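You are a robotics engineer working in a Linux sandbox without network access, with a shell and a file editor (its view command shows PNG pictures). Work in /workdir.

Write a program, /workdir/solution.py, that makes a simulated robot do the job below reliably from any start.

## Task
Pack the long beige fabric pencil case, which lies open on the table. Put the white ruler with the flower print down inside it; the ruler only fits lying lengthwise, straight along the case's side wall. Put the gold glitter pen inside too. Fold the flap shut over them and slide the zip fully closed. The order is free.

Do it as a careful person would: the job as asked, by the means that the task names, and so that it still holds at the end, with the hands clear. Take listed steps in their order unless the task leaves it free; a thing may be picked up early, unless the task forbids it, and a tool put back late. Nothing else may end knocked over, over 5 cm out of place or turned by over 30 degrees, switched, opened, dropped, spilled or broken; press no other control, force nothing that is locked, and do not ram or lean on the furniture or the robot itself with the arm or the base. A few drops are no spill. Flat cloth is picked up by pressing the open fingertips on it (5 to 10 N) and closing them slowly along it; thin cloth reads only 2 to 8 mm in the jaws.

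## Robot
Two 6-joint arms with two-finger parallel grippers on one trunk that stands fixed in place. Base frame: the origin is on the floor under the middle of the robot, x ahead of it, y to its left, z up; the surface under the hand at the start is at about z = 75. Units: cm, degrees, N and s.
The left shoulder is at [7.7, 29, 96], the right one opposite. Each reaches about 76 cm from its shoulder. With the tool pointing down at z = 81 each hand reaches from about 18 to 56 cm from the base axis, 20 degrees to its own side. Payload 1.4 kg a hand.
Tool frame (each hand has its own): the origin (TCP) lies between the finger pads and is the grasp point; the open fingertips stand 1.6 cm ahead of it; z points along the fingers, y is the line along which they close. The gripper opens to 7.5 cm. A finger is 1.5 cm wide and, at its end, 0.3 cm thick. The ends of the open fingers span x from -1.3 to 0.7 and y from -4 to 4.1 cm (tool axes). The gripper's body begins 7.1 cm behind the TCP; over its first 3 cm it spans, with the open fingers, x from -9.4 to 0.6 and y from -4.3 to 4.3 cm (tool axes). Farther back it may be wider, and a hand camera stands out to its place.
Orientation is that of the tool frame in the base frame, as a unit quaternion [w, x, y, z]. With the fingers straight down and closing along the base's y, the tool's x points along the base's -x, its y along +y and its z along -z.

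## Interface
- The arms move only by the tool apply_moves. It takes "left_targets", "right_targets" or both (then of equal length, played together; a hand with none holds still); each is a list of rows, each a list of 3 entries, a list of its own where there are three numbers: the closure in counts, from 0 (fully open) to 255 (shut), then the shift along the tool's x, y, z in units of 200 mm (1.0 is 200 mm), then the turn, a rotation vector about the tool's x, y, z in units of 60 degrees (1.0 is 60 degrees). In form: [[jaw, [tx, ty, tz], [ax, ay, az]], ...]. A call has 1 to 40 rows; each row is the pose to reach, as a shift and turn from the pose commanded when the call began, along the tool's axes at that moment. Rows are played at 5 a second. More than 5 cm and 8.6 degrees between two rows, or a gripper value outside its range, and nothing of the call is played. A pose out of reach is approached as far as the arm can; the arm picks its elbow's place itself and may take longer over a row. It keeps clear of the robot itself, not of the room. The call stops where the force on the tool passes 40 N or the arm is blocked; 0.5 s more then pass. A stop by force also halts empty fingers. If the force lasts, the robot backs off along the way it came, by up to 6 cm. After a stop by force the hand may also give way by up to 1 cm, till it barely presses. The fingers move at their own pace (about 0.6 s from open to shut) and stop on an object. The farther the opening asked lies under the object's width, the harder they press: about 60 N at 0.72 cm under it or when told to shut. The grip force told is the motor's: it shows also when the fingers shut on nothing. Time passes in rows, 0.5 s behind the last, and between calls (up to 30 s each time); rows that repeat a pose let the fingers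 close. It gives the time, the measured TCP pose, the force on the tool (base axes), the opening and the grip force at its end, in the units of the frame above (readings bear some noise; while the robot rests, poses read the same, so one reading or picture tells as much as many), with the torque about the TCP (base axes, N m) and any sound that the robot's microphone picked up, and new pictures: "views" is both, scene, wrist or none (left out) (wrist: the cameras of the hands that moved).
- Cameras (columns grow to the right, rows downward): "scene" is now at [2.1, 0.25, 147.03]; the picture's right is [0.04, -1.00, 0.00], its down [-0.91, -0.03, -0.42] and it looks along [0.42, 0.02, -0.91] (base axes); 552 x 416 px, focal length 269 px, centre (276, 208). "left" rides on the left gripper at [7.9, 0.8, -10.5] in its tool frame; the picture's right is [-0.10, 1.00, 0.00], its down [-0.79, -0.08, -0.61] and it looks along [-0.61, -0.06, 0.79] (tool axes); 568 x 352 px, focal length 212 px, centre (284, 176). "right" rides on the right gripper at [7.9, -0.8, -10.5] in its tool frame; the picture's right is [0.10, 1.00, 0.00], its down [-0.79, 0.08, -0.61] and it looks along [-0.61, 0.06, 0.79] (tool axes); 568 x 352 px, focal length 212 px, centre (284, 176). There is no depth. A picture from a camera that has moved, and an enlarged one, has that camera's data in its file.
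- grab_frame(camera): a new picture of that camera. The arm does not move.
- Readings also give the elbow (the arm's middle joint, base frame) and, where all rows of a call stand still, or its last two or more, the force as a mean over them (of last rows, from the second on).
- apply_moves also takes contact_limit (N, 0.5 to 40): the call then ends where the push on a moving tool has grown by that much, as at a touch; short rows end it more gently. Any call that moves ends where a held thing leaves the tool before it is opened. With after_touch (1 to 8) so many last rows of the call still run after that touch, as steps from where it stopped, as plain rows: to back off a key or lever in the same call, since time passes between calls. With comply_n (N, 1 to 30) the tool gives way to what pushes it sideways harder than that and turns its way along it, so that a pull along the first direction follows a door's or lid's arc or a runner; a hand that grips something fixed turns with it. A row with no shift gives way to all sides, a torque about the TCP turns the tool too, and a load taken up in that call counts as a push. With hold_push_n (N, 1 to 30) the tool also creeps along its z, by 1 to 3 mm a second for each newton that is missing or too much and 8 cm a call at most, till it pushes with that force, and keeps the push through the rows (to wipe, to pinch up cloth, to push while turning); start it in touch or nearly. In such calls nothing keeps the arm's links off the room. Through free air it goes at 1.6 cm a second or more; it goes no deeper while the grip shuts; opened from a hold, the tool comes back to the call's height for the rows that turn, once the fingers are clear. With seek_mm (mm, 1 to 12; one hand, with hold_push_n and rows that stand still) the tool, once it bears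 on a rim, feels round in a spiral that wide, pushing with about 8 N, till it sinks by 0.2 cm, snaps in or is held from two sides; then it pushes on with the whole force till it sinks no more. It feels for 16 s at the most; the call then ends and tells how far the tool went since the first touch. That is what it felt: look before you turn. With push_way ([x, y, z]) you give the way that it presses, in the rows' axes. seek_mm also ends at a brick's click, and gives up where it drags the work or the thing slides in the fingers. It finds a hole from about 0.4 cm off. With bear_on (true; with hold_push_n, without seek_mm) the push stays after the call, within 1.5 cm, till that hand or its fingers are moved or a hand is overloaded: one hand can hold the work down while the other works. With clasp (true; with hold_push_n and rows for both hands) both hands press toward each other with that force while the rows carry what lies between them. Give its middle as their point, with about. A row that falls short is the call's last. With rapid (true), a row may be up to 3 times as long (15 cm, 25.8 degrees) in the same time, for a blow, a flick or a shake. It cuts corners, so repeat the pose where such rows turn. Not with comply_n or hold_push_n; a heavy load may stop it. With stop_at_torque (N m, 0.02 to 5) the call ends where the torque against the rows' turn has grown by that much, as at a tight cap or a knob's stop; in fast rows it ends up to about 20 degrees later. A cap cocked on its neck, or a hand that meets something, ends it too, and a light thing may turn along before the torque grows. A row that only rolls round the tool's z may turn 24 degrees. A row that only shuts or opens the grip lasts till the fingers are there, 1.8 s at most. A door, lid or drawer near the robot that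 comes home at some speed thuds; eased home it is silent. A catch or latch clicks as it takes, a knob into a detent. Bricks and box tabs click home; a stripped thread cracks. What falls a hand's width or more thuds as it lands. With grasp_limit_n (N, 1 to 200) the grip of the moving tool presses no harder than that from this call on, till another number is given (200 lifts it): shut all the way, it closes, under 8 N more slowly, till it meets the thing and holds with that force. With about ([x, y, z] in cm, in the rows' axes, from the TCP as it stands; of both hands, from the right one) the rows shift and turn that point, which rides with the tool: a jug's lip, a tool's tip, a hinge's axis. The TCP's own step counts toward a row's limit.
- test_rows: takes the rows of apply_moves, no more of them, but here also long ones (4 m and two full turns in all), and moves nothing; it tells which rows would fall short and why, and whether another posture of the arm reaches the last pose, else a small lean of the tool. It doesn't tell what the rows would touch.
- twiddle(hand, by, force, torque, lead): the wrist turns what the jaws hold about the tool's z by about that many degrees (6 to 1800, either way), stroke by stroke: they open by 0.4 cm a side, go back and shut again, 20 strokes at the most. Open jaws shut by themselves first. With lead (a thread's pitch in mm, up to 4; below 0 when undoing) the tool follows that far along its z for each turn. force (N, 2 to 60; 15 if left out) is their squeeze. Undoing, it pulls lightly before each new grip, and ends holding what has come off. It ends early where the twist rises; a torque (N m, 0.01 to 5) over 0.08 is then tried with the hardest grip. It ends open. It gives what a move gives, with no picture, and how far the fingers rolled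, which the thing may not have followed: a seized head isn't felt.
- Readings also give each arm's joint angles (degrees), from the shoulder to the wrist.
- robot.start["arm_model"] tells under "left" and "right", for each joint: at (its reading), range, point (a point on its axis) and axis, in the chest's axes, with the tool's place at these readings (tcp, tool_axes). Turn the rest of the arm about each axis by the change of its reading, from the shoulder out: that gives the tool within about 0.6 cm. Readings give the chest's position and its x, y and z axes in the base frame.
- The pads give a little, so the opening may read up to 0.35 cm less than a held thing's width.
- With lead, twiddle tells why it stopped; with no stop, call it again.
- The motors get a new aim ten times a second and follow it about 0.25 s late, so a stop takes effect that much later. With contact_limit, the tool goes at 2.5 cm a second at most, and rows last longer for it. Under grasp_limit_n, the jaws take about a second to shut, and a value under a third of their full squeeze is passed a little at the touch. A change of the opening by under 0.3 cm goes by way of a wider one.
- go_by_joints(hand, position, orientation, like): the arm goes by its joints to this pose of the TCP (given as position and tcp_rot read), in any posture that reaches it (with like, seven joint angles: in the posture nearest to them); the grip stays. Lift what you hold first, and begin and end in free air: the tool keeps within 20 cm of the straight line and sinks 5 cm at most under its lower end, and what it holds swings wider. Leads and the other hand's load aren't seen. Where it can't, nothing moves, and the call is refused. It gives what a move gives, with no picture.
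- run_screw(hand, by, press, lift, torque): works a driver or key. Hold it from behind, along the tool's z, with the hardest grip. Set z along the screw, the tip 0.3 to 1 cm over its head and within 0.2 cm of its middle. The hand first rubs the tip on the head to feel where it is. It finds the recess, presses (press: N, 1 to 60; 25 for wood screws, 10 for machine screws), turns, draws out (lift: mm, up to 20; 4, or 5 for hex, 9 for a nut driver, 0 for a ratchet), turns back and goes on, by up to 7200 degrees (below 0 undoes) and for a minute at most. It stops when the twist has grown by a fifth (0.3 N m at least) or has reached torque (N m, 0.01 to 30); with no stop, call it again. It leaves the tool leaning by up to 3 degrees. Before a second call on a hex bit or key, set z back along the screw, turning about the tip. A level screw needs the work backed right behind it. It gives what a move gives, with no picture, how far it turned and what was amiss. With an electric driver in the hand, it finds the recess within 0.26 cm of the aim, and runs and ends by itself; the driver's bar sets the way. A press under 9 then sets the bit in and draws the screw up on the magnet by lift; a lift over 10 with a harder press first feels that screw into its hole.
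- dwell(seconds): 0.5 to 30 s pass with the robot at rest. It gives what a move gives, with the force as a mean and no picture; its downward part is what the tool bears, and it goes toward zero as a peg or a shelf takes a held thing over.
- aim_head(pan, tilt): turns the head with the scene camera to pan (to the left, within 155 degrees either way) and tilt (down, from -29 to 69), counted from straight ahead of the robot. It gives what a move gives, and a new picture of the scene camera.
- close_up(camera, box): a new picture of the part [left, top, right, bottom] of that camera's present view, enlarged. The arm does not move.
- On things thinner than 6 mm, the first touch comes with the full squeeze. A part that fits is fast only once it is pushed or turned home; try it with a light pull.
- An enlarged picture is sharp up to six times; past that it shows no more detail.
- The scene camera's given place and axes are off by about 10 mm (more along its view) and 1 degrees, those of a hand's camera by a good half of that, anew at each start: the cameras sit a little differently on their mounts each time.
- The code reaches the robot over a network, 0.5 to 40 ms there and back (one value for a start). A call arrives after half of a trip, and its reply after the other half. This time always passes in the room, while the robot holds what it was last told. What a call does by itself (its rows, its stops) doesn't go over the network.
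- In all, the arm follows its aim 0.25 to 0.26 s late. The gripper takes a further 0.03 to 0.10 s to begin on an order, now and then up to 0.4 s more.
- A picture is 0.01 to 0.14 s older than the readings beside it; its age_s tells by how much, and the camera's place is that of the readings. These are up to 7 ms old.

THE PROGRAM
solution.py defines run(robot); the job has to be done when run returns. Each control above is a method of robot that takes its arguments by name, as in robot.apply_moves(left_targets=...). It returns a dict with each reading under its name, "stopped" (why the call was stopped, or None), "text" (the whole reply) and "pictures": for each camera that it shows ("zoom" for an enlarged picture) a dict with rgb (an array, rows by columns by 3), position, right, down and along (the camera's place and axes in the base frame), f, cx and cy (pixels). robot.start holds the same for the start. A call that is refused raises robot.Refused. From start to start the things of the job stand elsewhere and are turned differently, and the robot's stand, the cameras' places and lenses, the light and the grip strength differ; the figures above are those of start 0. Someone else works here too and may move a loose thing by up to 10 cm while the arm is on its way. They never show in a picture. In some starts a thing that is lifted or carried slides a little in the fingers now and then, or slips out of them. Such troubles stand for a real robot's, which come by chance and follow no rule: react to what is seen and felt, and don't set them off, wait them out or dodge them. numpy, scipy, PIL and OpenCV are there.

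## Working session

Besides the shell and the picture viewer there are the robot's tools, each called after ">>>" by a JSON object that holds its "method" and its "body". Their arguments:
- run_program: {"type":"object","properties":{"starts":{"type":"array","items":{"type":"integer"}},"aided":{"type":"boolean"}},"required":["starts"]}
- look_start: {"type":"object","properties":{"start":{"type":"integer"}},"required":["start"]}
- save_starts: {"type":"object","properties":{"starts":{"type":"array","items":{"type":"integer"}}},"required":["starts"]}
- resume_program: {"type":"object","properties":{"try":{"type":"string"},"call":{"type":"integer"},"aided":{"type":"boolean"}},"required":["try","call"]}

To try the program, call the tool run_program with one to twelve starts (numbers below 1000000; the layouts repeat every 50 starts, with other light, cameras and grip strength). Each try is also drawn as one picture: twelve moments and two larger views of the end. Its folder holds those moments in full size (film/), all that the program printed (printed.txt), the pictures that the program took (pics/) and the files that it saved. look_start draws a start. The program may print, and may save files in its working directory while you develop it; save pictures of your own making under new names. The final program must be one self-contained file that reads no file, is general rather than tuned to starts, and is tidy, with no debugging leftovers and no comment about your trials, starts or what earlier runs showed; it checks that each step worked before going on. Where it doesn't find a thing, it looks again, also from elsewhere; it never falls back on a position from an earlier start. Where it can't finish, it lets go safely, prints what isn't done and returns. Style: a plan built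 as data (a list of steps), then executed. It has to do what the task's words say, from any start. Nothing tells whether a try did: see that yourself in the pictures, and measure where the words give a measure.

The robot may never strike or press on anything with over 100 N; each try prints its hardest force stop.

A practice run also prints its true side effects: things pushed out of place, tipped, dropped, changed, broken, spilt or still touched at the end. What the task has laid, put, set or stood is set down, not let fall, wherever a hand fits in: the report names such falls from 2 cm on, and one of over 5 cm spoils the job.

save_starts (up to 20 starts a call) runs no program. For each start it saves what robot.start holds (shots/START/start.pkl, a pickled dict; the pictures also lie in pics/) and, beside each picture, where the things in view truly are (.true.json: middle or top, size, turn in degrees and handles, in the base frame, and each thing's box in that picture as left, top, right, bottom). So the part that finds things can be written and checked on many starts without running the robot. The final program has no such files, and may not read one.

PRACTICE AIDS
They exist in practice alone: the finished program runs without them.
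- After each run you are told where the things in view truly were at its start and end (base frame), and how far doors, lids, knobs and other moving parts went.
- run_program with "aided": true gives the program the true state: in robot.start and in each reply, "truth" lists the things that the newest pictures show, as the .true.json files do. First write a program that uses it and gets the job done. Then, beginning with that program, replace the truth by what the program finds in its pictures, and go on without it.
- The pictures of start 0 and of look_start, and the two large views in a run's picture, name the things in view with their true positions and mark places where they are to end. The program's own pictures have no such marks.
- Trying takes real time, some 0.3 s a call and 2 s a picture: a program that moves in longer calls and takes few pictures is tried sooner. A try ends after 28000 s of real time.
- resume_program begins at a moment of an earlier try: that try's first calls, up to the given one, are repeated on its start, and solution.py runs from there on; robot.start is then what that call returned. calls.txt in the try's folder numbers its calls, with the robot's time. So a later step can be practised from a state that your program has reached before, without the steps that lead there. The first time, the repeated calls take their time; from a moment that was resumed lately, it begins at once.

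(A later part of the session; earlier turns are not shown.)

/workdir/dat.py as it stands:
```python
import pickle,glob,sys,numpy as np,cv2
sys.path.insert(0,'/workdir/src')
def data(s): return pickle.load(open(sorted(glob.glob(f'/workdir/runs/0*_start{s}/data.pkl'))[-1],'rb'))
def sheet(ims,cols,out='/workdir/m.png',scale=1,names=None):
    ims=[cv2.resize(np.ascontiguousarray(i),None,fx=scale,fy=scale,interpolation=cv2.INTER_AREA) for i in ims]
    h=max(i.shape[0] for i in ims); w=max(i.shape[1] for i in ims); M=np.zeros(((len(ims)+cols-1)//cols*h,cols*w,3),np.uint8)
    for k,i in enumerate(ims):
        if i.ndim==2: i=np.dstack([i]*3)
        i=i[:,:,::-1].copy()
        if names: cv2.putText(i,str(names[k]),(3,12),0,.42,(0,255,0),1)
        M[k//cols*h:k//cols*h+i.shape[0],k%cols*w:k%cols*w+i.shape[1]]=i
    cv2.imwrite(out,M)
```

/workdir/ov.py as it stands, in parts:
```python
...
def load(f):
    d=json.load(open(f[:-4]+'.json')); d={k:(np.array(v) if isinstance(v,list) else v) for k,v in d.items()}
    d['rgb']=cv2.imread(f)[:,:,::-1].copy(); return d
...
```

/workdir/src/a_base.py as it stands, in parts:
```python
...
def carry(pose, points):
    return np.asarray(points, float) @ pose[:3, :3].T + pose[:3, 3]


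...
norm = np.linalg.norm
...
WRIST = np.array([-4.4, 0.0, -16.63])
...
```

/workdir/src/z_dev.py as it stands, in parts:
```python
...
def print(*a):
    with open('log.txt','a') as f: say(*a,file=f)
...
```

```bash
cd /workdir; python - <<'E'
from dat import *
from a_base import *
import collections,re
np.set_printoptions(precision=0,suppress=True,linewidth=170)
M=pickle.load(open('runs/021_start106/map.pkl','rb'))
print(collections.Counter(re.sub(r'[-\d.]+','#',t)[:230] for _,_,t in M).most_common(5))
rows=[(norm(carry(G,WRIST)[:2]),norm(carry(G,[7.9,.8,-10.45])[:2]),q,'body' in t,G) for G,q,t in M]
bad=[r for r in rows if r[3]]
print(len(bad))
for r in sorted(bad,key=lambda r:-r[0])[:30]:
    G=r[4]; print(round(r[0],1),round(r[1],1),r[2],'wrist',carry(G,WRIST),'cam',carry(G,[7.9,.8,-10.45]),'tcp',G[:3,3])
E
grep -h -B3 -A1 ">>" runs/020_start107/log.txt | cut -c1-100
```

```text
[('every row is in reach', 248), ("left hand would fall short: row # (row #: the arm would meet the robot's body; short by # cm and # degrees; no clear posture reaches the last pose from here; it does with the tool turned by [#, #, #] degrees about the base axes)", 69), ("left hand would fall short: row # (row #: the arm would meet the robot's body; short by # cm and # degrees; no clear posture reaches the last pose from here)", 26), ('left hand would fall short: row # (row #: joint # at its end (# is at the shoulder); short by # cm and # degrees; no clear posture reaches the last pose from here)', 2), ('left hand would fall short: row # (row #: joint # at its end (# is at the shoulder); short by # cm and # degrees; another posture of the arm reaches the last pose)', 2)]
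97
49.4 39.4 [ 45.   1. 143.  41.   0.  59.] wrist [21. 45. 99.] cam [22. 32. 93.] tcp [21. 40. 82.]
47.3 50.3 [ 59.   7. 154.  31. -48. 109.] wrist [15. 45. 94.] cam [28. 42. 98.] tcp [28. 37. 86.]
45.7 46.6 [ 85.  19. 153.  48. -40.  72.] wrist [ 7. 45. 92.] cam [20. 42. 97.] tcp [20. 36. 85.]
45.5 35.2 [ 44.  -1. 160.  16.  -3.  50.] wrist [18. 42. 94.] cam [19. 30. 88.] tcp [20. 38. 78.]
44.9 32.6 [ 42. -17. 154.  34. -41.   7.] wrist [ 18.  41. 100.] cam [13. 30. 94.] tcp [24. 31. 87.]
44.7 36.3 [ 33. -15. 145.  53. -31. -23.] wrist [ 21.  40. 103.] cam [10. 35. 95.] tcp [21. 31. 88.]
44.6 39.4 [ 11.  18. 141.  32. -30. -35.] wrist [28. 34. 93.] cam [17. 36. 86.] tcp [23. 27. 78.]
43.3 36.4 [ 27. -23. 149.  37. -30. -15.] wrist [ 21.  38. 104.] cam [13. 34. 93.] tcp [25. 31. 88.]
43.2 32.5 [ 48.   7. 164.  19. -54.  48.] wrist [15. 40. 92.] cam [17. 28. 96.] tcp [24. 27. 85.]
40.9 42.3 [ 16.   1. 164.   1. -38. -58.] wrist [22. 35. 93.] cam [18. 38. 80.] tcp [25. 28. 78.]
40.9 40.8 [ 38. -30. 153.  57. -15. 115.] wrist [ 16.  38. 103.] cam [ 27.  30. 100.] tcp [22. 32. 88.]
40.1 28.0 [ 51.  43. 170. -22. -56.  35.] wrist [13. 38. 84.] cam [13. 25. 88.] tcp [21. 25. 78.]
38.9 31.7 [ 51. -59. 167.  34. -10.  28.] wrist [ 12.  37. 102.] cam [13. 29. 91.] tcp [20. 39. 87.]
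37.9 37.9 [ 13. -39. 163.  22.  -2. -19.] wrist [ 19.  33. 101.] cam [12. 36. 90.] tcp [24. 35. 85.]
37.7 28.0 [ 27. -45. 154.  59. -17.  74.] wrist [ 15.  35. 105.] cam [ 18.  22. 102.] tcp [21. 28. 91.]
37.5 36.0 [ 29. -58. 169.  27. -14. -15.] wrist [ 14.  35. 101.] cam [10. 35. 88.] tcp [23. 36. 86.]
35.5 45.6 [  3. -18. 169.  19. -14. -89.] wrist [18. 31. 95.] cam [20. 41. 86.] tcp [21. 31. 78.]
35.3 35.3 [ 52. -61. 165.  68. -30. 108.] wrist [  9.  34. 101.] cam [ 22.  28. 102.] tcp [21. 29. 89.]
35.2 30.2 [ -4. -42. 153.  28.  -1.  17.] wrist [ 20.  29. 107.] cam [15. 26. 94.] tcp [28. 27. 91.]
34.1 27.5 [ -0. -53. 158.  41. -28.   9.] wrist [ 16.  30. 105.] cam [ 9. 26. 94.] tcp [20. 22. 91.]
34.0 47.5 [  -9.  -29.  145.   65.   17. -106.] wrist [ 19.  28. 106.] cam [ 26.  40. 104.] tcp [22. 37. 92.]
34.0 38.9 [  0. -51. 160.  44.   8. -31.] wrist [ 16.  30. 104.] cam [ 9. 38. 95.] tcp [20. 35. 88.]
33.1 30.4 [ -6. -51. 164.  37.  24.  20.] wrist [ 16.  29. 102.] cam [10. 29. 90.] tcp [21. 34. 87.]
32.9 30.5 [-24.   1. 155.   5.  35.  23.] wrist [25. 22. 95.] cam [17. 25. 85.] tcp [29. 29. 80.]
32.7 42.9 [-17. -17. 159.  32. -17. -91.] wrist [20. 26. 98.] cam [25. 35. 89.] tcp [22. 25. 81.]
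31.6 24.8 [-28.  -5. 161. -19. -25.  18.] wrist [24. 21. 97.] cam [16. 19. 86.] tcp [26. 10. 83.]
30.5 19.1 [-26. -16. 164.  14.  -9.  98.] wrist [19. 24. 97.] cam [16. 11. 93.] tcp [21. 15. 82.]
30.1 32.0 [-27. -23. 158.  34.  26.   6.] wrist [ 19.  23. 100.] cam [10. 30. 92.] tcp [21. 30. 84.]
28.5 23.8 [-38.   9. 153.  -3.  38.  61.] wrist [23. 17. 94.] cam [19. 15. 81.] tcp [30. 20. 79.]
28.5 29.0 [-34. -15. 169. -13. -13.  -7.] wrist [19. 21. 97.] cam [16. 25. 84.] tcp [23. 14. 81.]
survey ruler [1.86]
survey case [1.73]
survey pen [1.65]
   >> None ["left hand out of reach, approached as far as the arm can: row 11 (row 11: the arm would
TROUBLE calibrate the left arm stopped short: out of reach
```

```bash
cd /workdir; python - <<'E'
from dat import *
from a_base import *
np.set_printoptions(precision=0,suppress=True,linewidth=170)
M=pickle.load(open('runs/021_start106/map.pkl','rb'))
F=[];B=[]
for G,q,t in M:
    w=carry(G,WRIST); c=carry(G,[7.9,.8,-10.45]); r=np.array([6,30.])
    F.append([norm(w[:2]),norm(c[:2]),norm(w[:2]-r),norm(c[:2]-r),norm(G[:2,3]-r),180-q[2]]); B.append('body' in t)
F=np.array(F);B=np.array(B)
import itertools
res=[]
for a,b,c,d in itertools.product(range(12,24),range(8,24,2),range(12,26),range(10,40,4)):
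    ok=(F[:,0]>a)&(F[:,1]>b)&(F[:,3]>c)&(F[:,5]>d)
    res.append(((ok&B).sum(),-(ok&~B).sum(),a,b,c,d))
res.sort()
for n in range(4): print([tuple(map(int,r)) for r in res if r[0]==n][:3])
print((~B).sum())
ok=(F[:,0]>16)&(F[:,1]>16)&(F[:,3]>17)&(F[:,5]>18)
for k in np.where(ok&B)[0]: print(F[k],M[k][1],M[k][0][:3,3],M[k][2][60:140])
E
```

```text
[]
[(1, -58, 23, 22, 22, 30), (1, -53, 23, 22, 25, 10), (1, -52, 23, 22, 23, 30)]
[(2, -76, 23, 22, 19, 30), (2, -74, 23, 22, 20, 30), (2, -64, 23, 22, 24, 10)]
[(3, -83, 23, 22, 17, 30), (3, -82, 23, 22, 18, 30), (3, -81, 23, 18, 19, 30)]
253
[23. 28. 43. 37. 41. 92.] [-70.  47.  88.  45.  19. -48.] [28. -4. 79.]  the robot's body; short by 0.4 cm and 1.0 degrees; no clear posture reaches the
[18. 17. 40. 28. 38. 83.] [-76.  33.  97.  44.  27.  -4.] [22. -4. 84.]  the robot's body; short by 2.0 cm and 6.0 degrees; no clear posture reaches the
[28. 18. 24. 30. 33. 28.] [-40.  29. 152. -27. -33. 115.] [21.  1. 78.]  the robot's body; short by 1.4 cm and 4.0 degrees; no clear posture reaches the
[24. 35. 20. 18. 23. 25.] [-51.  -1. 155.   8.  15. -52.] [26. 18. 81.]  the robot's body; short by 0.3 cm and 2.0 degrees; no clear posture reaches the
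[22. 32. 37. 40. 31. 83.] [ -65.   39.   97.   69.   -2. -113.] [22.  3. 80.]  the robot's body; short by 1.7 cm and 12.0 degrees; no clear posture reaches th
[18. 32. 28. 34. 36. 41.] [-65.   9. 139.   5.   3. -96.] [26. -0. 84.]  the robot's body; short by 2.5 cm and 16.0 degrees; no clear posture reaches th
[17. 29. 29. 33. 40. 37.] [-69.  17. 143. -28.   6. -72.] [26. -5. 83.]  the robot's body; short by 4.0 cm and 19.0 degrees; no clear posture reaches th
[25. 39. 21. 27. 18. 41.] [-47.  22. 139.  53.  25. -99.] [24. 27. 82.]  the robot's body; short by 1.7 cm and 18.0 degrees; no clear posture reaches th
[19. 17. 32. 35. 35. 60.] [-67.  26. 120.  32.  47. 103.] [28.  3. 81.]  the robot's body; short by 4.8 cm and 12.0 degrees; no clear posture reaches th
[22. 35. 20. 18. 16. 35.] [-57.  11. 145.  46.  23. -54.] [21. 25. 83.]  the robot's body; short by 2.9 cm and 23.0 degrees; no clear posture reaches th
[ 19.  18.  44.  34.  39. 107.] [-81.  55.  73.  69.  44. -15.] [24. -5. 84.]  the robot's body; short by 3.4 cm and 12.0 degrees; no clear posture reaches th
[ 24.  17.  47.  41.  46. 109.] [-75.  53.  71.  54.  42.  64.] [ 26. -12.  81.]  the robot's body; short by 5.1 cm and 6.0 degrees; no clear posture reaches the
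[18. 21. 28. 23. 36. 37.] [-65.   8. 143. -13.  10.  -4.] [24. -1. 83.]  the robot's body; short by 1.2 cm and 4.0 degrees; no clear posture reaches the
[41. 41. 12. 21. 16. 27.] [ 38. -30. 153.  57. -15. 115.] [22. 32. 88.]  the robot's body; short by 0.9 cm and 9.0 degrees; no clear posture reaches the
[18. 32. 24. 29. 33. 28.] [-65.  16. 152. -21.  20. -86.] [28.  5. 80.]  the robot's body; short by 2.9 cm and 21.0 degrees; no clear posture reaches th
[47. 50. 17. 25. 23. 26.] [ 59.   7. 154.  31. -48. 109.] [28. 37. 86.]  the robot's body; short by 2.8 cm and 28.0 degrees; no clear posture reaches th
[26. 23. 17. 21. 24. 18.] [-44.  -9. 162.   9.  49.  95.] [28. 22. 83.]  the robot's body; short by 1.6 cm and 13.0 degrees; no clear posture reaches th
[18. 27. 38. 36. 37. 77.] [-73.  33. 103.  42.   1. -65.] [21. -4. 81.]  the robot's body; short by 5.8 cm and 26.0 degrees; no clear posture reaches th
[34. 47. 14. 22. 17. 35.] [  -9.  -29.  145.   65.   17. -106.] [22. 37. 92.]  the robot's body; short by 0.6 cm and 4.0 degrees; no clear posture reaches the
[29. 24. 22. 20. 26. 27.] [-38.   9. 153.  -3.  38.  61.] [30. 20. 79.]  the robot's body; short by 2.7 cm and 10.0 degrees; no clear posture reaches th
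[ 23.  20.  49.  37.  44. 132.] [-79.  62.  48.  82.  41. -13.] [25. -9. 88.]  the robot's body; short by 0.3 cm and 1.0 degrees; no clear posture reaches the
[23. 36. 25. 31. 22. 49.] [ -54.   24.  131.   51.   18. -108.] [25. 19. 80.]  the robot's body; short by 1.2 cm and 14.0 degrees; no clear posture reaches th
[17. 30. 35. 40. 37. 71.] [-74.  33. 109.  42.  27. -98.] [27. -0. 82.]  the robot's body; short by 5.5 cm and 39.0 degrees; no clear posture reaches th
[33. 43. 15. 20. 17. 21.] [-17. -17. 159.  32. -17. -91.] [22. 25. 81.]  the robot's body; short by 0.9 cm and 6.0 degrees; no clear posture reaches the
[19. 18. 33. 20. 28. 64.] [-68.  29. 116.  41.  20.  12.] [21.  6. 80.]  the robot's body; short by 3.5 cm and 9.0 degrees; no clear posture reaches the
[21. 33. 42. 47. 41. 97.] [ -73.   48.   83.   61.   15. -104.] [26. -6. 80.]  the robot's body; short by 5.7 cm and 33.0 degrees; no clear posture reaches th
[27. 40. 15. 21. 15. 25.] [ -38.  -14.  155.   44.    1. -100.] [20. 25. 82.]  the robot's body; short by 2.3 cm and 19.0 degrees; no clear posture reaches th
[20. 19. 21. 17. 28. 22.] [-60.   0. 158. -15.  30.  31.] [25. 10. 81.]  the robot's body; short by 3.4 cm and 9.0 degrees; no clear posture reaches the
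[18. 23. 40. 34. 36. 94.] [-78.  58.  86.  63.  47. -36.] [27.  1. 81.]  the robot's body; short by 2.4 cm and 13.0 degrees; no clear posture reaches th
[28. 41. 17. 24. 18. 28.] [ -38.    3.  152.   40.   22. -102.] [24. 29. 82.]  the robot's body; short by 1.9 cm and 17.0 degrees; no clear posture reaches th
[27. 41. 16. 23. 21. 21.] [-38.   3. 159.  21.  36. -97.] [27. 31. 83.]  the robot's body; short by 1.5 cm and 15.0 degrees; no clear posture reaches th
[20. 33. 20. 25. 15. 38.] [-62.  20. 142.  54.  20. -97.] [20. 24. 82.]  the robot's body; short by 3.2 cm and 32.0 degrees; no clear posture reaches th
[ 20.  25.  41.  34.  34. 100.] [-74.  46.  80.  79.  30. -41.] [25.  1. 88.]  the robot's body; short by 0.6 cm and 3.0 degrees; no clear posture reaches the
[17. 21. 44. 38. 42. 99.] [-84.  54.  81.  51.  40. -45.] [23. -8. 81.]  the robot's body; short by 8.1 cm and 33.0 degrees; no clear posture reaches th
[26. 24. 25. 19. 25. 44.] [-47.  17. 136.  34.  57.  68.] [30. 21. 83.]  the robot's body; short by 1.6 cm and 10.0 degrees; no clear posture reaches th
[46. 47. 15. 18. 16. 27.] [ 85.  19. 153.  48. -40.  72.] [20. 36. 85.]  the robot's body; short by 7.5 cm and 63.0 degrees; no clear posture reaches th
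[19. 31. 25. 22. 28. 34.] [-63.  19. 146.  -3.  23. -52.] [27. 11. 78.]  the robot's body; short by 1.1 cm and 6.0 degrees; no clear posture reaches the
[22. 36. 17. 19. 16. 27.] [-56.   8. 153.  42.  29. -69.] [21. 28. 83.]  the robot's body; short by 3.7 cm and 31.0 degrees; no clear posture reaches th
[19. 31. 17. 22. 23. 21.] [-66.  33. 159. -12.  48. -90.] [27. 20. 78.]  the robot's body; short by 2.7 cm and 28.0 degrees; no clear posture reaches th
[17. 29. 22. 27. 24. 37.] [-70.  31. 143.  25.  43. -89.] [26. 17. 79.]  the robot's body; short by 3.5 cm and 39.0 degrees; no clear posture reaches th
[22. 31. 23. 26. 30. 27.] [-55.  13. 153. -14. -22. -65.] [21.  4. 77.]  the robot's body; short by 5.2 cm and 26.0 degrees; no clear posture reaches th
```

```bash
cd /workdir; python - <<'E'
from dat import *
from a_base import *
np.set_printoptions(precision=0,suppress=True,linewidth=170)
M=pickle.load(open('runs/021_start106/map.pkl','rb'))
F=[];B=[]
for G,q,t in M:
    w=carry(G,WRIST); c=carry(G,[7.9,.8,-10.45]); r=np.array([6,30.])
    F.append([w[0],c[0],q[0],180-q[2]]); B.append('body' in t)
F=np.array(F);B=np.array(B)
import itertools
res=[]
for a,b,c,d in itertools.product(range(8,28),range(8,24,2),range(-80,-40,4),range(14,54,4)):
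    ok=(F[:,0]>a)&(F[:,1]>b)&(F[:,2]>c)&(F[:,3]>d)
    res.append(((ok&B).sum(),-(ok&~B).sum(),a,b,c,d))
res.sort()
for n in range(5): print([tuple(map(int,r)) for r in res if r[0]==n][:3])
ok=(F[:,0]>18)&(F[:,1]>18)&(F[:,3]>36)
for k in np.where(ok&B)[0]: print(F[k],M[k][1],M[k][0][:3,3],M[k][2][79:112])
print((ok&~B).sum())
E
```

```text
[(0, -107, 21, 20, -64, 14), (0, -105, 21, 20, -60, 14), (0, -105, 22, 20, -80, 14)]
[(1, -115, 21, 20, -80, 14), (1, -115, 21, 20, -76, 14), (1, -115, 21, 20, -72, 14)]
[(2, -109, 21, 14, -64, 30), (2, -107, 22, 8, -80, 30), (2, -107, 22, 8, -76, 30)]
[(3, -121, 21, 18, -64, 14), (3, -119, 21, 18, -60, 14), (3, -118, 21, 14, -80, 30)]
[(4, -129, 21, 18, -80, 14), (4, -129, 21, 18, -76, 14), (4, -129, 21, 18, -72, 14)]
[ 21.  28. -70.  92.] [-70.  47.  88.  45.  19. -48.] [28. -4. 79.] short by 0.4 cm and 1.0 degrees; 
[21. 22. 45. 37.] [ 45.   1. 143.  41.   0.  59.] [21. 40. 82.] short by 2.1 cm and 9.0 degrees; 
[ 21.  32. -65.  83.] [ -65.   39.   97.   69.   -2. -113.] [22.  3. 80.] short by 1.7 cm and 12.0 degrees;
[ 20.  32. -47.  41.] [-47.  22. 139.  53.  25. -99.] [24. 27. 82.] short by 1.7 cm and 18.0 degrees;
[ 21.  33. -54.  49.] [ -54.   24.  131.   51.   18. -108.] [25. 19. 80.] short by 1.2 cm and 14.0 degrees;
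[ 18.  31. -73.  97.] [ -73.   48.   83.   61.   15. -104.] [26. -6. 80.] short by 5.7 cm and 33.0 degrees;
[ 23.  18. -47.  44.] [-47.  17. 136.  34.  57.  68.] [30. 21. 83.] short by 1.6 cm and 10.0 degrees;
89
```

```bash
cd /workdir; ls; wc -l src/*.py; cat build.py; cat src/a_base.py src/b_vision.py
```

```text
ba.pkl
ba.py
ba2.pkl
ba2.py
build.py
dat.py
ev.py
ev2.py
ex1.py
ex2.py
ex3.py
ex4.py
ex5.py
ex6.py
ex7.py
ex8.py
ex9.py
fin.py
fin2.py
fingers.pkl
fr.py
lay.py
laytab.py
lib0.py
m.png
m2.png
mont.py
ov.py
pics
plot.py
reach.py
reach2.py
runs
shots
shp.py
solution.py
src
start0
t1.py
t2.py
t3.py
t4.py
t5.py
t6.py
tab.py
views.pkl
   95 src/a_base.py
  255 src/b_vision.py
  134 src/c_arm.py
  401 src/d_job.py
   44 src/z_dev.py
  929 total
import sys,re,glob
final='final' in sys.argv
parts=sorted(glob.glob('/workdir/src/[a-y]_*.py'))+([] if final else ['/workdir/src/z_dev.py'])
out=[]
for p in parts:
    s=open(p).read()
    if not p.endswith('a_base.py'): s='\n'.join(l for l in s.split('\n') if not re.match(r'from ([a-y]_\w+ import \*|scipy)',l))
    if final: s='\n'.join(l for l in s.split('\n') if not l.endswith('# DEV'))
    out.append(s.strip('\n'))
open('/workdir/solution.py','w').write('\n\n\n'.join(out)+'\n')
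import itertools

import cv2
import numpy as np
from scipy.ndimage import gaussian_filter
from scipy.optimize import least_squares
from scipy.spatial.transform import Rotation

DESK = 75.0
TIP = 1.6


def shift(x=0.0, y=0.0, z=0.0):
    pose = np.eye(4)
    pose[:3, 3] = x, y, z
    return pose


def turn(x=0.0, y=0.0, z=0.0):
    """The pose turned by this rotation vector, in degrees."""
    pose = np.eye(4)
    pose[:3, :3] = cv2.Rodrigues(np.radians([float(x), float(y), float(z)]))[0]
    return pose


def frame(position, axes):
    pose = shift(*position)
    pose[:3, :3] = axes
    return pose


def carry(pose, points):
    return np.asarray(points, float) @ pose[:3, :3].T + pose[:3, 3]


def rotation_vector(pose):
    return Rotation.from_matrix(pose[:3, :3]).as_rotvec(degrees=True)


inv = np.linalg.inv
norm = np.linalg.norm


def apart(a, b):
    """Distance and angle between two poses."""
    return norm(a[:3, 3] - b[:3, 3]), norm(rotation_vector(inv(a) @ b))


SIDES = {'left': 1, 'right': -1}
UPPER_ARM, FOREARM, ELBOW_BEND, WRIST_LINK = 26.4, 25.22, 13.76, 7.4
WRIST = np.array([-4.4, 0.0, -16.63])
UP = np.array([0.0, 0.0, 1.0])


def arm_root(side):
    return np.array([6.0, 30.0 * SIDES[side], 96.0])


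def solve(side, pose):
    """The joint angles (heading, shoulder, elbow, pitch, yaw, roll) that bring the tool to this pose."""
    wrist = carry(pose, WRIST) - arm_root(side)
    heading = np.arctan2(wrist[1], wrist[0])
    out = np.array([np.cos(heading), np.sin(heading), 0.0])
    x, y, z = pose[:3, :3].T
    yaw = np.arcsin(np.clip(z[1] * out[0] - z[0] * out[1], -1, 1))
    slope = np.arctan2(z @ out, z[2]) % (2 * np.pi)
    far, high = wrist @ out - 2 - WRIST_LINK * np.sin(slope), wrist[2] - WRIST_LINK * np.cos(slope)
    span = np.hypot(far, high)
    bend = np.arccos(np.clip((span ** 2 - UPPER_ARM ** 2 - FOREARM ** 2) / (2 * UPPER_ARM * FOREARM), -1, 1))
    shoulder = np.arctan2(far, high) - np.arctan2(FOREARM * np.sin(bend), UPPER_ARM + FOREARM * np.cos(bend))
    elbow = bend + np.radians(ELBOW_BEND)
    across = out * np.cos(slope) - UP * np.sin(slope)
    return np.degrees([heading, shoulder, elbow, slope - shoulder - elbow, yaw, np.arctan2(y @ across, x @ across)])


def place(side, q):
    """The tool's pose at these joint angles."""
    heading, shoulder, elbow, pitch, yaw, roll = q
    pose = shift(*arm_root(side)) @ turn(z=heading) @ shift(x=2) @ turn(y=shoulder) @ shift(z=UPPER_ARM)
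    pose = pose @ turn(y=elbow - ELBOW_BEND) @ shift(z=FOREARM) @ turn(y=pitch + ELBOW_BEND) @ shift(z=WRIST_LINK)
    return pose @ turn(x=-yaw) @ turn(z=-roll) @ shift(*-WRIST)


def between(a, b, step, angle):
    """Evenly spaced poses from a (left out) to b."""
    distance, twist = apart(a, b)
    count = int(max(distance / step, twist / angle)) + 1
    vector = rotation_vector(inv(a) @ b)
    return [frame(a[:3, 3] + t * (b[:3, 3] - a[:3, 3]), (a @ turn(*(t * vector)))[:3, :3])
            for t in np.arange(1, count + 1) / count]


def hand(x, y, z, pitch=0):
    """The tool pointing down with its fingertips here and its camera toward -x; pitch lowers the camera."""
    return shift(x, y, z) @ turn(y=180 - pitch) @ shift(z=-TIP)
from a_base import *
from scipy.ndimage import gaussian_filter


class View:
    """A picture, with the pose of its camera."""

    def __init__(self, picture, pose=None):
        self.rgb = picture['rgb'].astype(np.float32)
        self.f, self.centre = picture['f'], np.array([picture['cx'], picture['cy']]) - 0.5
        axes = np.array([picture['right'], picture['down'], picture['along']]).T
        self.pose = frame(picture['position'], Rotation.from_matrix(axes).as_matrix()) if pose is None else pose
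        self.soft = cv2.GaussianBlur(self.rgb, (0, 0), 0.7)
        self.tone = self.soft @ np.float32([1.5, 0.0, -0.5])
        self.clear = np.ones(self.tone.shape, np.uint8)

    def pixels(self, points):
        """Where points given in the camera's frame show."""
        return points[..., :2] / np.maximum(points[..., 2:], 0.5) * self.f + self.centre

    def project(self, points):
        return self.pixels(carry(inv(self.pose), points))

    def hide(self, points, margin=4):
        """Marks what this convex body covers as not to be used."""
        hull = cv2.convexHull(self.project(points).round().astype(np.int32))
        cv2.fillConvexPoly(self.clear, hull, 0)
        cv2.polylines(self.clear, [hull], True, 0, 2 * margin)

    def sees(self, pixels):
        return sample(self.clear, pixels, cv2.INTER_NEAREST, cv2.BORDER_CONSTANT) > 0

    def likeness(self, shape, pose):
        """How much more each pixel's colour belongs inside the shape's silhouette than around it, from 0 to 1."""
        inside = np.zeros_like(self.clear)
        for body in shape:
            cv2.fillConvexPoly(inside, cv2.convexHull(self.pixels(carry(pose, body)).round().astype(np.int32)), 1)
        depth = cv2.distanceTransform(inside, cv2.DIST_L2, 3) - cv2.distanceTransform(1 - inside, cv2.DIST_L2, 3)
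        red, green, blue = np.log(self.soft + 12).transpose(2, 0, 1)
        colour = np.ravel_multi_index(np.int32([(red + green + blue) * 8 / 3 - 20, (red - blue) * 25 + 14,
                                                (red + blue - 2 * green) * 12 + 6]), (25, 40, 12), mode='clip')
        shares = []
        for zone in (depth > min(2, depth.max() / 3), (depth < -4) & (depth > -28)):
            counts = np.bincount(colour[zone & (self.clear > 0)], minlength=12000).reshape(25, 40, 12)
            shares.append(gaussian_filter(counts / max(counts.sum(), 1), 1.0).ravel() + 2e-5)
        return cv2.GaussianBlur(np.float32(shares[0] / sum(shares))[colour], (0, 0), 0.8)


def slope(image, pixels, normals, width=1.0):
    """How much the image rises over the width against the normals."""
    along = normals[..., ::-1] * [1.5, -1.5]
    return sum(sample(image, pixels + k * along - width / 2 * normals) - sample(image, pixels + k * along + width / 2 * normals)
               for k in (-1, 0, 1)) / 3


def sample(image, pixels, how=cv2.INTER_LINEAR, border=cv2.BORDER_REPLICATE):
    grid = np.float32(pixels).reshape(len(pixels), -1, 2)
    return cv2.remap(image, grid, None, how, borderMode=border).reshape(np.shape(pixels)[:-1] + image.shape[2:])


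def along_chain(view, pose, chain, spacing):
    """Points on a chain of corners, and the normals to its right in the picture."""
    chain = np.asarray(chain, float)
    lengths = np.r_[0, np.cumsum(norm(np.diff(chain, axis=0), axis=1))]
    marks = np.arange(spacing / 2, lengths[-1], spacing)
    points, ahead = (np.stack([np.interp(marks + d, lengths, c) for c in chain.T], 1) for d in (0, 0.01))
    way = view.pixels(carry(pose, ahead)) - view.pixels(carry(pose, points))
    return points, way[:, ::-1] * [1, -1] / np.maximum(norm(way, axis=1, keepdims=True), 1e-9)


def outline(view, pose, bodies, spacing=0.3):
    """Points on the silhouette of convex bodies, with the outward normals in the picture."""
    corners = [np.float32(view.pixels(carry(pose, body))) for body in bodies]
    orders = [cv2.convexHull(c, returnPoints=False).ravel() for c in corners]
    points, normals = [], []
    for k, (body, order) in enumerate(zip(bodies, orders)):
        p, n = along_chain(view, pose, body[np.r_[order, order[0]]], spacing)
        keep = np.ones(len(p), bool)
        for j in set(range(len(bodies))) - {k}:
            hull = corners[j][orders[j]]
            keep &= [cv2.pointPolygonTest(hull, tuple(u), True) < -1 for u in view.pixels(carry(pose, p)) + 3 * n]
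        points.append(p[keep])
        normals.append(n[keep])
    return np.vstack(points), np.vstack(normals)


def fit(view, edges, strength, pose_of, spread, reaches, x=None):
    """Moves a model onto the picture's edges, searching as far as the reaches (pixels), one after the other.

    pose_of(x) is the model's pose in the camera's frame, with x about zero within spread. edges(pose) gives
    points on its edges with their normals, and strength(pixels, normals) rates an edge there from 0 to 1.
    Returns x, whose last entry is how far the edges bleed outward, and the share of the points that lie on one.
    """
    spread = np.r_[spread, 0.6]
    x = np.zeros(len(spread)) if x is None else x
    for reach in reaches:
        pose, steps = pose_of(x[:-1]), np.arange(-reach - 0.5, reach + 0.6, 0.5)
        points, normals = edges(pose)
        base = view.pixels(carry(pose, points)) + x[-1] * normals
        seen = view.sees(base)
        if seen.sum() < 12:
            return x, 0.0
        points, normals = points[seen], normals[seen]
        profile = strength(base[seen, None] + steps[:, None] * normals[:, None], normals[:, None])

        def across(x):
            return (view.pixels(carry(pose_of(x[:-1]), points)) * normals).sum(1) + x[-1]

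        middle = profile[:, 1:-1]
        peaks = np.where((middle >= profile[:, :-2]) & (middle > profile[:, 2:]), middle, 0)
        rows, best = np.arange(len(points)), (peaks * np.exp(-(steps[1:-1] / reach) ** 2)).argmax(1)
        a, b, c = (profile[rows, best + k] for k in range(3))
        found = across(x) + steps[best + 1] + np.clip(0.25 * (a - c) / np.minimum(a - 2 * b + c, -1e-6), -0.25, 0.25)
        trust = np.clip(3 * peaks[rows, best] - 0.3, 0, 1)
        jacobian = np.stack([(across(x + 1e-3 * d) - across(x)) / 1e-3 for d in np.eye(len(x))], 1)
        for _ in range(3):
            miss = found - across(x)
            weight = trust / (1 + (miss / (0.3 + 0.3 * reach)) ** 2) / (2 + 0.1 * reach ** 2)
            x = x + np.linalg.solve(jacobian.T * weight @ jacobian + np.diag(spread ** -2.0),
                                    jacobian.T @ (weight * miss) - x / spread ** 2)
    return x, float(np.mean(trust * (abs(found - across(x)) < 1.0 + view.f / 500)))


MOUNTS = {'left': shift(7.925, 0.756, -10.435) @ turn(-28.44, -31.38, 91.77),
          'right': shift(7.906, -0.772, -10.452) @ turn(-30.58, -27.73, 81.12)}
FINGER = np.array([[-4.47, 0, -4.2], [-0.84, 0, 1.21], [-0.05, 0, 1.5], [0.5, 0.15, 1.72], [0.5, 0.32, 1.55],
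                   [0.5, 0.81, -1.1], [0.5, 2.2, -4.45]])


def finger(sign, gap):
    """The outline of a finger as its hand's camera sees it, in the tool's frame."""
    return (FINGER + [0, gap / 2, 0]) * [1, sign, 1]


def find_mount(side, pictures):
    """The camera's place on the hand, from the edges of the open fingers that all these pictures share."""
    views = [View(picture) for picture in pictures]
    logs = [np.log(cv2.GaussianBlur(v.rgb, (0, 0), 0.8) + 15) for v in views]

    def strength(pixels, normals):
        slopes = [norm(sample(log, pixels + 0.5 * normals) - sample(log, pixels - 0.5 * normals), axis=-1) for log in logs]
        return np.mean([s / (s + 0.1) for s in slopes], axis=0)

    def edges(pose):
        chains = [along_chain(views[0], pose, finger(sign, 7.5)[::sign], 0.2) for sign in (1, -1)]
        return [np.vstack(part) for part in zip(*chains)]

    points, normals = edges(inv(MOUNTS[side]))
    shifts = np.array(list(itertools.product(np.arange(-1.2, 1.3, 0.1), np.arange(-1.2, 1.3, 0.1), np.arange(-1.6, 1.7, 0.4))))
    scores = strength(views[0].pixels(carry(inv(MOUNTS[side]), points[::2]) - shifts[:, None]), normals[::2]).mean(1)
    rough = MOUNTS[side] @ shift(*shifts[scores.argmax()])

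    def mount(x):
        return rough @ shift(*x[:3]) @ turn(*x[3:6])

    x, quality = fit(views[0], edges, strength, lambda x: inv(mount(x)), [0.5] * 3 + [0.4] * 3, (4, 3, 2, 2, 1.5))
    return mount(x), quality


def hand_view(picture, tool, mount, gap):
    """A hand camera's picture, with the gripper masked."""
    view = View(picture, tool @ mount)
    for sign in (1, -1):
        view.hide(carry(tool, np.vstack([finger(sign, gap), [0.5, sign * (gap / 2 + 3.0), -6.0], [-4.5, sign * gap / 2, -6.0]])))
    view.clear[int(view.project(carry(tool, [0.6, 0, -5.0]))[1]):] = 0
    return view


def prism(xs, section):
    return np.array([[x, y, z] for x in xs for y, z in section])


def rounded(half_width, half_height, middle, power=2.0, count=20):
    angles = np.linspace(0, 2 * np.pi, count, endpoint=False)
    ring = np.stack([np.cos(angles), np.sin(angles)], 1)
    return ring / (abs(ring) ** power).sum(1, keepdims=True) ** (1 / power) * [half_width, half_height] + [0, middle]


BODY = np.vstack([prism((-9.2, 9.2), rounded(2.39, 2.05, 2.02, 3.6)), prism((-7.7, 7.7), rounded(2.44, 2.09, 2.02, 3.6))])
FLAP = prism((-7.92, 7.92), [(-2.62, 2.67), (-3.32, 3.33), (-3.97, 4.76)])
SHAPES = {
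    'open case': [BODY, FLAP],
    'shut case': [BODY],
    'ruler': [prism((-8.2, 8.2), [(-1.55, 0), (1.55, 0), (1.55, 0.2), (-1.55, 0.2)])],
    'pen': [prism((-6.1, 6.1), rounded(0.55, 0.55, 0.55, count=12)), prism((-7.45, 7.45), rounded(0.24, 0.24, 0.55, count=8))]}


def rough_places(view, shape, guess, span, yaws, count=3, cell=0.2):
    """The best matches (score, place) of the shape, on the desk within span (x, y) of the guess and turned by a yaw."""
    level = DESK + np.vstack(shape)[:, 2].mean()
    rim = int(15 / cell)
    nx, ny = (int(s / cell) + rim for s in span)
    grid = np.mgrid[-nx:nx + 1, -ny:ny + 1].transpose(1, 2, 0) * cell + guess[:2, 3]
    pixels = view.project(np.dstack([grid, np.full(grid.shape[:2], level)]))
    slopes = np.stack(np.gradient(cv2.GaussianBlur(sample(view.tone, pixels), (0, 0), 1.0)), -1) * view.sees(pixels)[..., None]
    slopes = cv2.GaussianBlur(np.float32(slopes / (norm(slopes, axis=-1, keepdims=True) + 6)), (0, 0), 0.2 / cell)
    eye, maps = view.pose[:3, 3], []

    def on_level(pixels):
        rays = np.c_[(pixels - view.centre) / view.f, np.ones(len(pixels))] @ view.pose[:3, :3].T
        return (eye + rays * (level - eye[2]) / np.minimum(rays[:, 2:], -1e-3))[:, :2]

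    for yaw in yaws:
        pose = inv(view.pose) @ guess @ turn(z=yaw)
        points, normals = outline(view, pose, shape, 0.7)
        pixels = view.pixels(carry(pose, points))
        spots = on_level(pixels)
        tangents = on_level(pixels + 0.1 * normals[:, ::-1] * [1, -1]) - spots
        inward = tangents[:, ::-1] * [1, -1] / np.maximum(norm(tangents, axis=1, keepdims=True), 1e-9)
        inward *= -np.sign((inward * (on_level(pixels + 0.1 * normals) - spots)).sum(1, keepdims=True))
        cells = np.clip(np.round((spots - guess[:2, 3]) / cell).astype(int) + rim, 0, 2 * rim)
        maps.append(sum(slopes[i:i + 2 * (nx - rim) + 1, j:j + 2 * (ny - rim) + 1] @ np.float32(n)
                        for (i, j), n in zip(cells, inward)) / len(cells))
    maps, places, near = np.array(maps), [], int(1.5 / cell)
    for _ in range(count):
        k, i, j = np.unravel_index(maps.argmax(), maps.shape)
        places.append((float(maps[k, i, j]), shift((i - nx + rim) * cell, (j - ny + rim) * cell) @ guess @ turn(z=yaws[k])))
        maps[np.cos(np.radians(np.subtract(yaws, yaws[k]))) > 0.9, max(i - near, 0):i + near, max(j - near, 0):j + near] = -1
    return places


def match(view, shape, pose_of, spread, reach=16):
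    """Fits the shape first to where its colours end, then to the sharp edges. Returns x and the quality."""
    def by_colour(pixels, normals):
        return slope(likeness, pixels, normals, 3.0)

    def by_step(pixels, normals):
        middle = pixels[:, [pixels.shape[1] // 2]]
        step = slope(view.soft, middle, normals, 5.0)
        rise = (slope(view.soft, pixels, normals) * step).sum(-1) / (norm(step, axis=-1) + 1e-3)
        return rise / (abs(rise) + 6) * np.clip(2 * slope(likeness, middle, normals, 6.0) + 0.2, 0, 1)

    def edges(pose):
        return outline(view, pose, shape)

    x = np.zeros(len(spread) + 1)
    for reaches in ((reach, reach, 0.7 * reach), (0.7 * reach, reach / 2, 6, 4, 3, 3)):
        likeness = view.likeness(shape, pose_of(x[:-1]))
        x, _ = fit(view, edges, by_colour, pose_of, spread, reaches, x)
    return fit(view, edges, by_step, pose_of, spread, (2.5, 2, 2), x)


def refine(view, shape, guess, spread, reach=12):
    """Fits the shape's pose, which may shift and turn from the guess by the spread. Returns quality and pose."""
    def moved(x):
        return guess @ shift(*x[:3]) @ turn(*x[3:6])

    x, quality = match(view, shape, lambda x: inv(view.pose) @ moved(x), spread, reach)
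    return quality, moved(x)


def search(view, shape, guess, spread, span=3.0, yaws=range(-9, 10, 3)):
    """The best fit of a shape that lies on the desk near the guess."""
    starts = rough_places(view, shape, guess, (span, span), yaws, 2)
    return max((refine(view, shape, start, spread) for _, start in starts), key=lambda found: found[0])
```

```bash
cd /workdir; cat src/c_arm.py src/z_dev.py
```

```text
from b_vision import *


class Trouble(Exception):
    """A step went wrong in a way that a new try may mend."""


def require(condition, trouble):
    if not condition:
        raise Trouble(trouble)


class Arm:
    """One arm. Its poses are true ones: those of the joint readings plus their measured offsets."""

    PLAY = np.array([0.22, 0.56, 0.40, 0.22, 0.27, 0.26])

    def __init__(self, robot, side):
        self.robot, self.side, self.reply = robot, side, robot.start
        self.offsets, self.mount = np.zeros(6), MOUNTS[side]
        self.jaw = 0
        self.load, self.held = None, None
        self.forget_command()

    def forget_command(self):
        self.command, self.goal = self.read, self.pose
        self.slack, self.drift = np.zeros(6), np.zeros(6)

    @property
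    def read(self):
        w, x, y, z = self.reply[self.side + '_tcp_rot']
        return frame(self.reply[self.side + '_position'], Rotation.from_quat([x, y, z, w]).as_matrix())

    @property
    def angles(self):
        return solve(self.side, self.read)

    @property
    def pose(self):
        return place(self.side, self.angles + self.offsets)

    @property
    def gap(self):
        return self.reply[self.side + '_finger_gap']

    def joints(self, pose):
        return solve(self.side, pose) - self.offsets

    def ease(self, poses):
        """The room (up to 20) that these poses leave to the joints' limits and the trunk; far below 0 if too little."""
        q = np.array([self.joints(pose) for pose in poses])
        trunk = min(norm(carry(pose, [WRIST, self.mount[:3, 3]])[:, :2], axis=1).min() for pose in poses)
        room = min(q[:, 2].min() - 31, 165 - q[:, 2].max(), ([88, 88, 118] - abs(q[:, 3:])).min(), 4 * (trunk - 15))
        return min(room, 20) if room >= 4 else room - 1000

    def send(self, commands, **options):
        """Plays the commanded poses as rows."""
        for first in range(0, len(commands), 40):
            part = commands[first:first + 40]
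            steps = [inv(self.command) @ pose for pose in part]
            rows = [[self.jaw, (step[:3, 3] / 20).tolist(), (rotation_vector(step) / 60).tolist()] for step in steps]
            self.reply = self.robot.apply_moves(**{self.side + '_targets': rows}, **options)
            self.command = part[-1]
            if self.reply['stopped'] or 'out of reach' in self.reply['text']:
                print('   >>', self.reply['stopped'], [l[:230] for l in self.reply['text'].split('\n') if 'reach' in l])  # DEV
                self.forget_command()
                raise Trouble(f'the {self.side} arm stopped short: {self.reply["stopped"] or "out of reach"}')

    def follow(self, path, free=True):
        """Follows the poses, leading each joint by its friction. In free air it learns what lag is left."""
        q, commands, last = self.angles, [], self.command
        for pose in path:
            before, q = q, self.joints(pose)
            self.slack = np.clip(self.slack + np.sign(q - before) * np.maximum(abs(q - before) - 0.06, 0) / 0.08, -1, 1)
            command = place(self.side, q + self.PLAY * self.slack + self.drift)
            commands += between(last, command, 4.8, 8.4)
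            last = command
        self.goal = path[-1]
        self.send(commands)
        if free:
            self.drift += np.clip(np.where(abs(self.slack) > 0.9, 0.6, 0.3) * (q - self.angles), -0.5, 0.5)

    def line(self, *poses, step=2.0, free=True):
        """Goes straight from pose to pose."""
        self.follow([p for a, b in zip((self.goal,) + poses, poses) for p in between(a, b, step, 3 * step)], free)

    def miss(self):
        """Where the fingertips are, from where they should be."""
        return carry(self.pose, [0, 0, TIP]) - carry(self.goal, [0, 0, TIP])

    def settle(self, pose, step=2.0):
        """Goes straight to the pose and corrects until the fingertips are there."""
        self.line(pose, step=step)
        for _ in range(3):
            if norm(self.miss()) > 0.12 or apart(self.pose, pose)[1] > 0.5:
                self.follow([pose])

    def press(self, depth, limit):
        """Goes down, by the limit at most, until the command lies this deep under what the fingertips meet."""
        while self.miss()[2] < depth - 0.1 and limit > 0:
            step = min(depth - self.miss()[2], limit)
            self.line(shift(z=-step) @ self.goal, step=0.5, free=False)
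            limit -= step

    def travel(self, pose):
        """A long move: the TCP goes straight while the joints turn evenly."""
        here, q0, q1 = self.pose, solve(self.side, self.pose), solve(self.side, pose)
        count = int(max(apart(here, pose)[0] / 3.5, abs(q1 - q0).max() / 6)) + 1
        path = [frame(here[:3, 3] + t * (pose[:3, 3] - here[:3, 3]), place(self.side, q0 + t * (q1 - q0))[:3, :3])
                for t in np.linspace(0, 1, count + 1)[1:-1]]
        self.follow(path + [pose])

    def park(self):
        """Goes out to its own side, clear of the desk, the other arm and the scene camera's view."""
        sign = SIDES[self.side]
        pose = shift(20, 50 * sign, 94) @ turn(z=45 * sign) @ hand(0, 0, 0)
        if apart(self.pose, pose)[0] > 5:
            self.travel(pose)

    def aim_jaws(self, gap):
        """Sets the opening that the next move will ask for."""
        self.jaw = int(round(255 * (1 - gap / 7.5)))

    def grip(self, gap, force=None):
        """Sets the jaws to this opening; a force limits how hard they then press."""
        self.aim_jaws(gap)
        self.send([self.command] * 3, **({'grasp_limit_n': force} if force else {}))
        return self.gap

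    def picture(self):
        return self.robot.grab_frame(camera=self.side)['pictures'][self.side]

    def look(self):
        return hand_view(self.picture(), self.pose, self.mount, self.gap)
import pickle
np.set_printoptions(precision=2,suppress=True,linewidth=170)
NAMES={'ruler':'floral ruler','pen':'glitter pen','case':'pencil case'}
KNOWN={}; LOG=[]
say=print
def print(*a):
    with open('log.txt','a') as f: say(*a,file=f)
def truth(job):
    r=job.robot.test_rows(left_targets=[[0,[0,0,0],[0,0,0]]]); now={}
    for t in r.get('truth') or []:
        if 'top' not in t: now[t['name']]=t
    KNOWN.update(now); return now
def true_case():
    c=KNOWN['pencil case']; return shift(*c['centre'])@turn(z=c['yaw'])@shift(z=-2)
def centre(job,name): return np.array([0,0,{'ruler':.1,'pen':.55,'case':2}[name]])
def note(job,tag,arm,name=None):
    T=truth(job); name=name or arm.load; s=f"  [{arm.reply['t']:.0f}s] {tag} {arm.side[0]} gap {arm.gap:.2f} miss {arm.miss()}"
    if 'pencil case' in KNOWN:
        C=true_case()
        if name and NAMES[name] in T:
            t=T[NAMES[name]]; s+=f" | {name} in case {carry(inv(C),t['centre'])} z{np.array(t['foot_top_z'])-75} yaw {(t['yaw']-KNOWN['pencil case']['yaw']+90*(name=='ruler')+90)%180-90:.0f} tilt {t['tilt']}"
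            if arm.load: s+=f" err(tool) {carry(inv(arm.pose),t['centre'])-carry(arm.held,centre(job,name))}"
        if 'pencil case' in T:
            c=T['pencil case']; d=inv(job.places['case'])@C; s+=f" | case {d[:3,3]} {rotation_vector(d)[2]:.0f} t{c['tilt']}"
        s+=''.join(f" {n[12:]} {T[n]['now']}" for n in ('pencil case flap','pencil case zip') if n in T)
    print(s)
def dev_draw(view,shape,pose,tag):
    rel=inv(view.pose)@pose; P,n=outline(view,rel,shape,.4); u=view.pixels(carry(rel,P)); im=view.rgb.astype(np.uint8)[:,:,::-1].copy()
    for p,k,o in zip(u,n,view.sees(u)):
        if o: cv2.line(im,tuple((p*16).astype(int)),tuple(((p+k*2.5)*16).astype(int)),(0,255,0),1,cv2.LINE_AA,4)
    cv2.imwrite(f'v{len(LOG):02d}_{tag}.jpg',im)
def dev_sight(job,arm,name,view,quality,pose):
    T=truth(job); t=T.get(NAMES[name]); d=inv(job.places[name])@pose
    print(f"  sight {name} {arm.side[0]} q {quality:.2f} change {d[:3,3]} {rotation_vector(d)}",'err '+str(carry(inv(pose),t['centre'])-centre(job,name)) if t else '')
    dev_draw(view,job.shapes[name],pose,name)
    LOG.append(dict(kind='sight',name=name,side=arm.side,rgb=view.rgb.astype(np.uint8),cam=view.pose,f=view.f,tool=arm.pose,gap=arm.gap,load=arm.load,held=arm.held,guess=job.places[name],pose=pose,truth=T))
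def dev_load(job,arm,view,quality,pose):
    T=truth(job); t=T.get(NAMES[arm.load]); d=inv(arm.pose@arm.held)@pose
    print(f"  load {arm.side[0]} q {quality:.2f} change {d[:3,3]} {rotation_vector(d)}",'err '+str(carry(inv(pose),t['centre'])-centre(job,arm.load)) if t else '')
    dev_draw(view,job.shapes[arm.load],pose,'load')
    LOG.append(dict(kind='load',name=arm.load,side=arm.side,rgb=view.rgb.astype(np.uint8),cam=view.pose,f=view.f,tool=arm.pose,gap=arm.gap,held=arm.held,pose=pose,truth=T))
def dev_end(job):
    pickle.dump(LOG,open('log.pkl','wb'))
    job.robot.aim_head(pan=150,tilt=-20)
```

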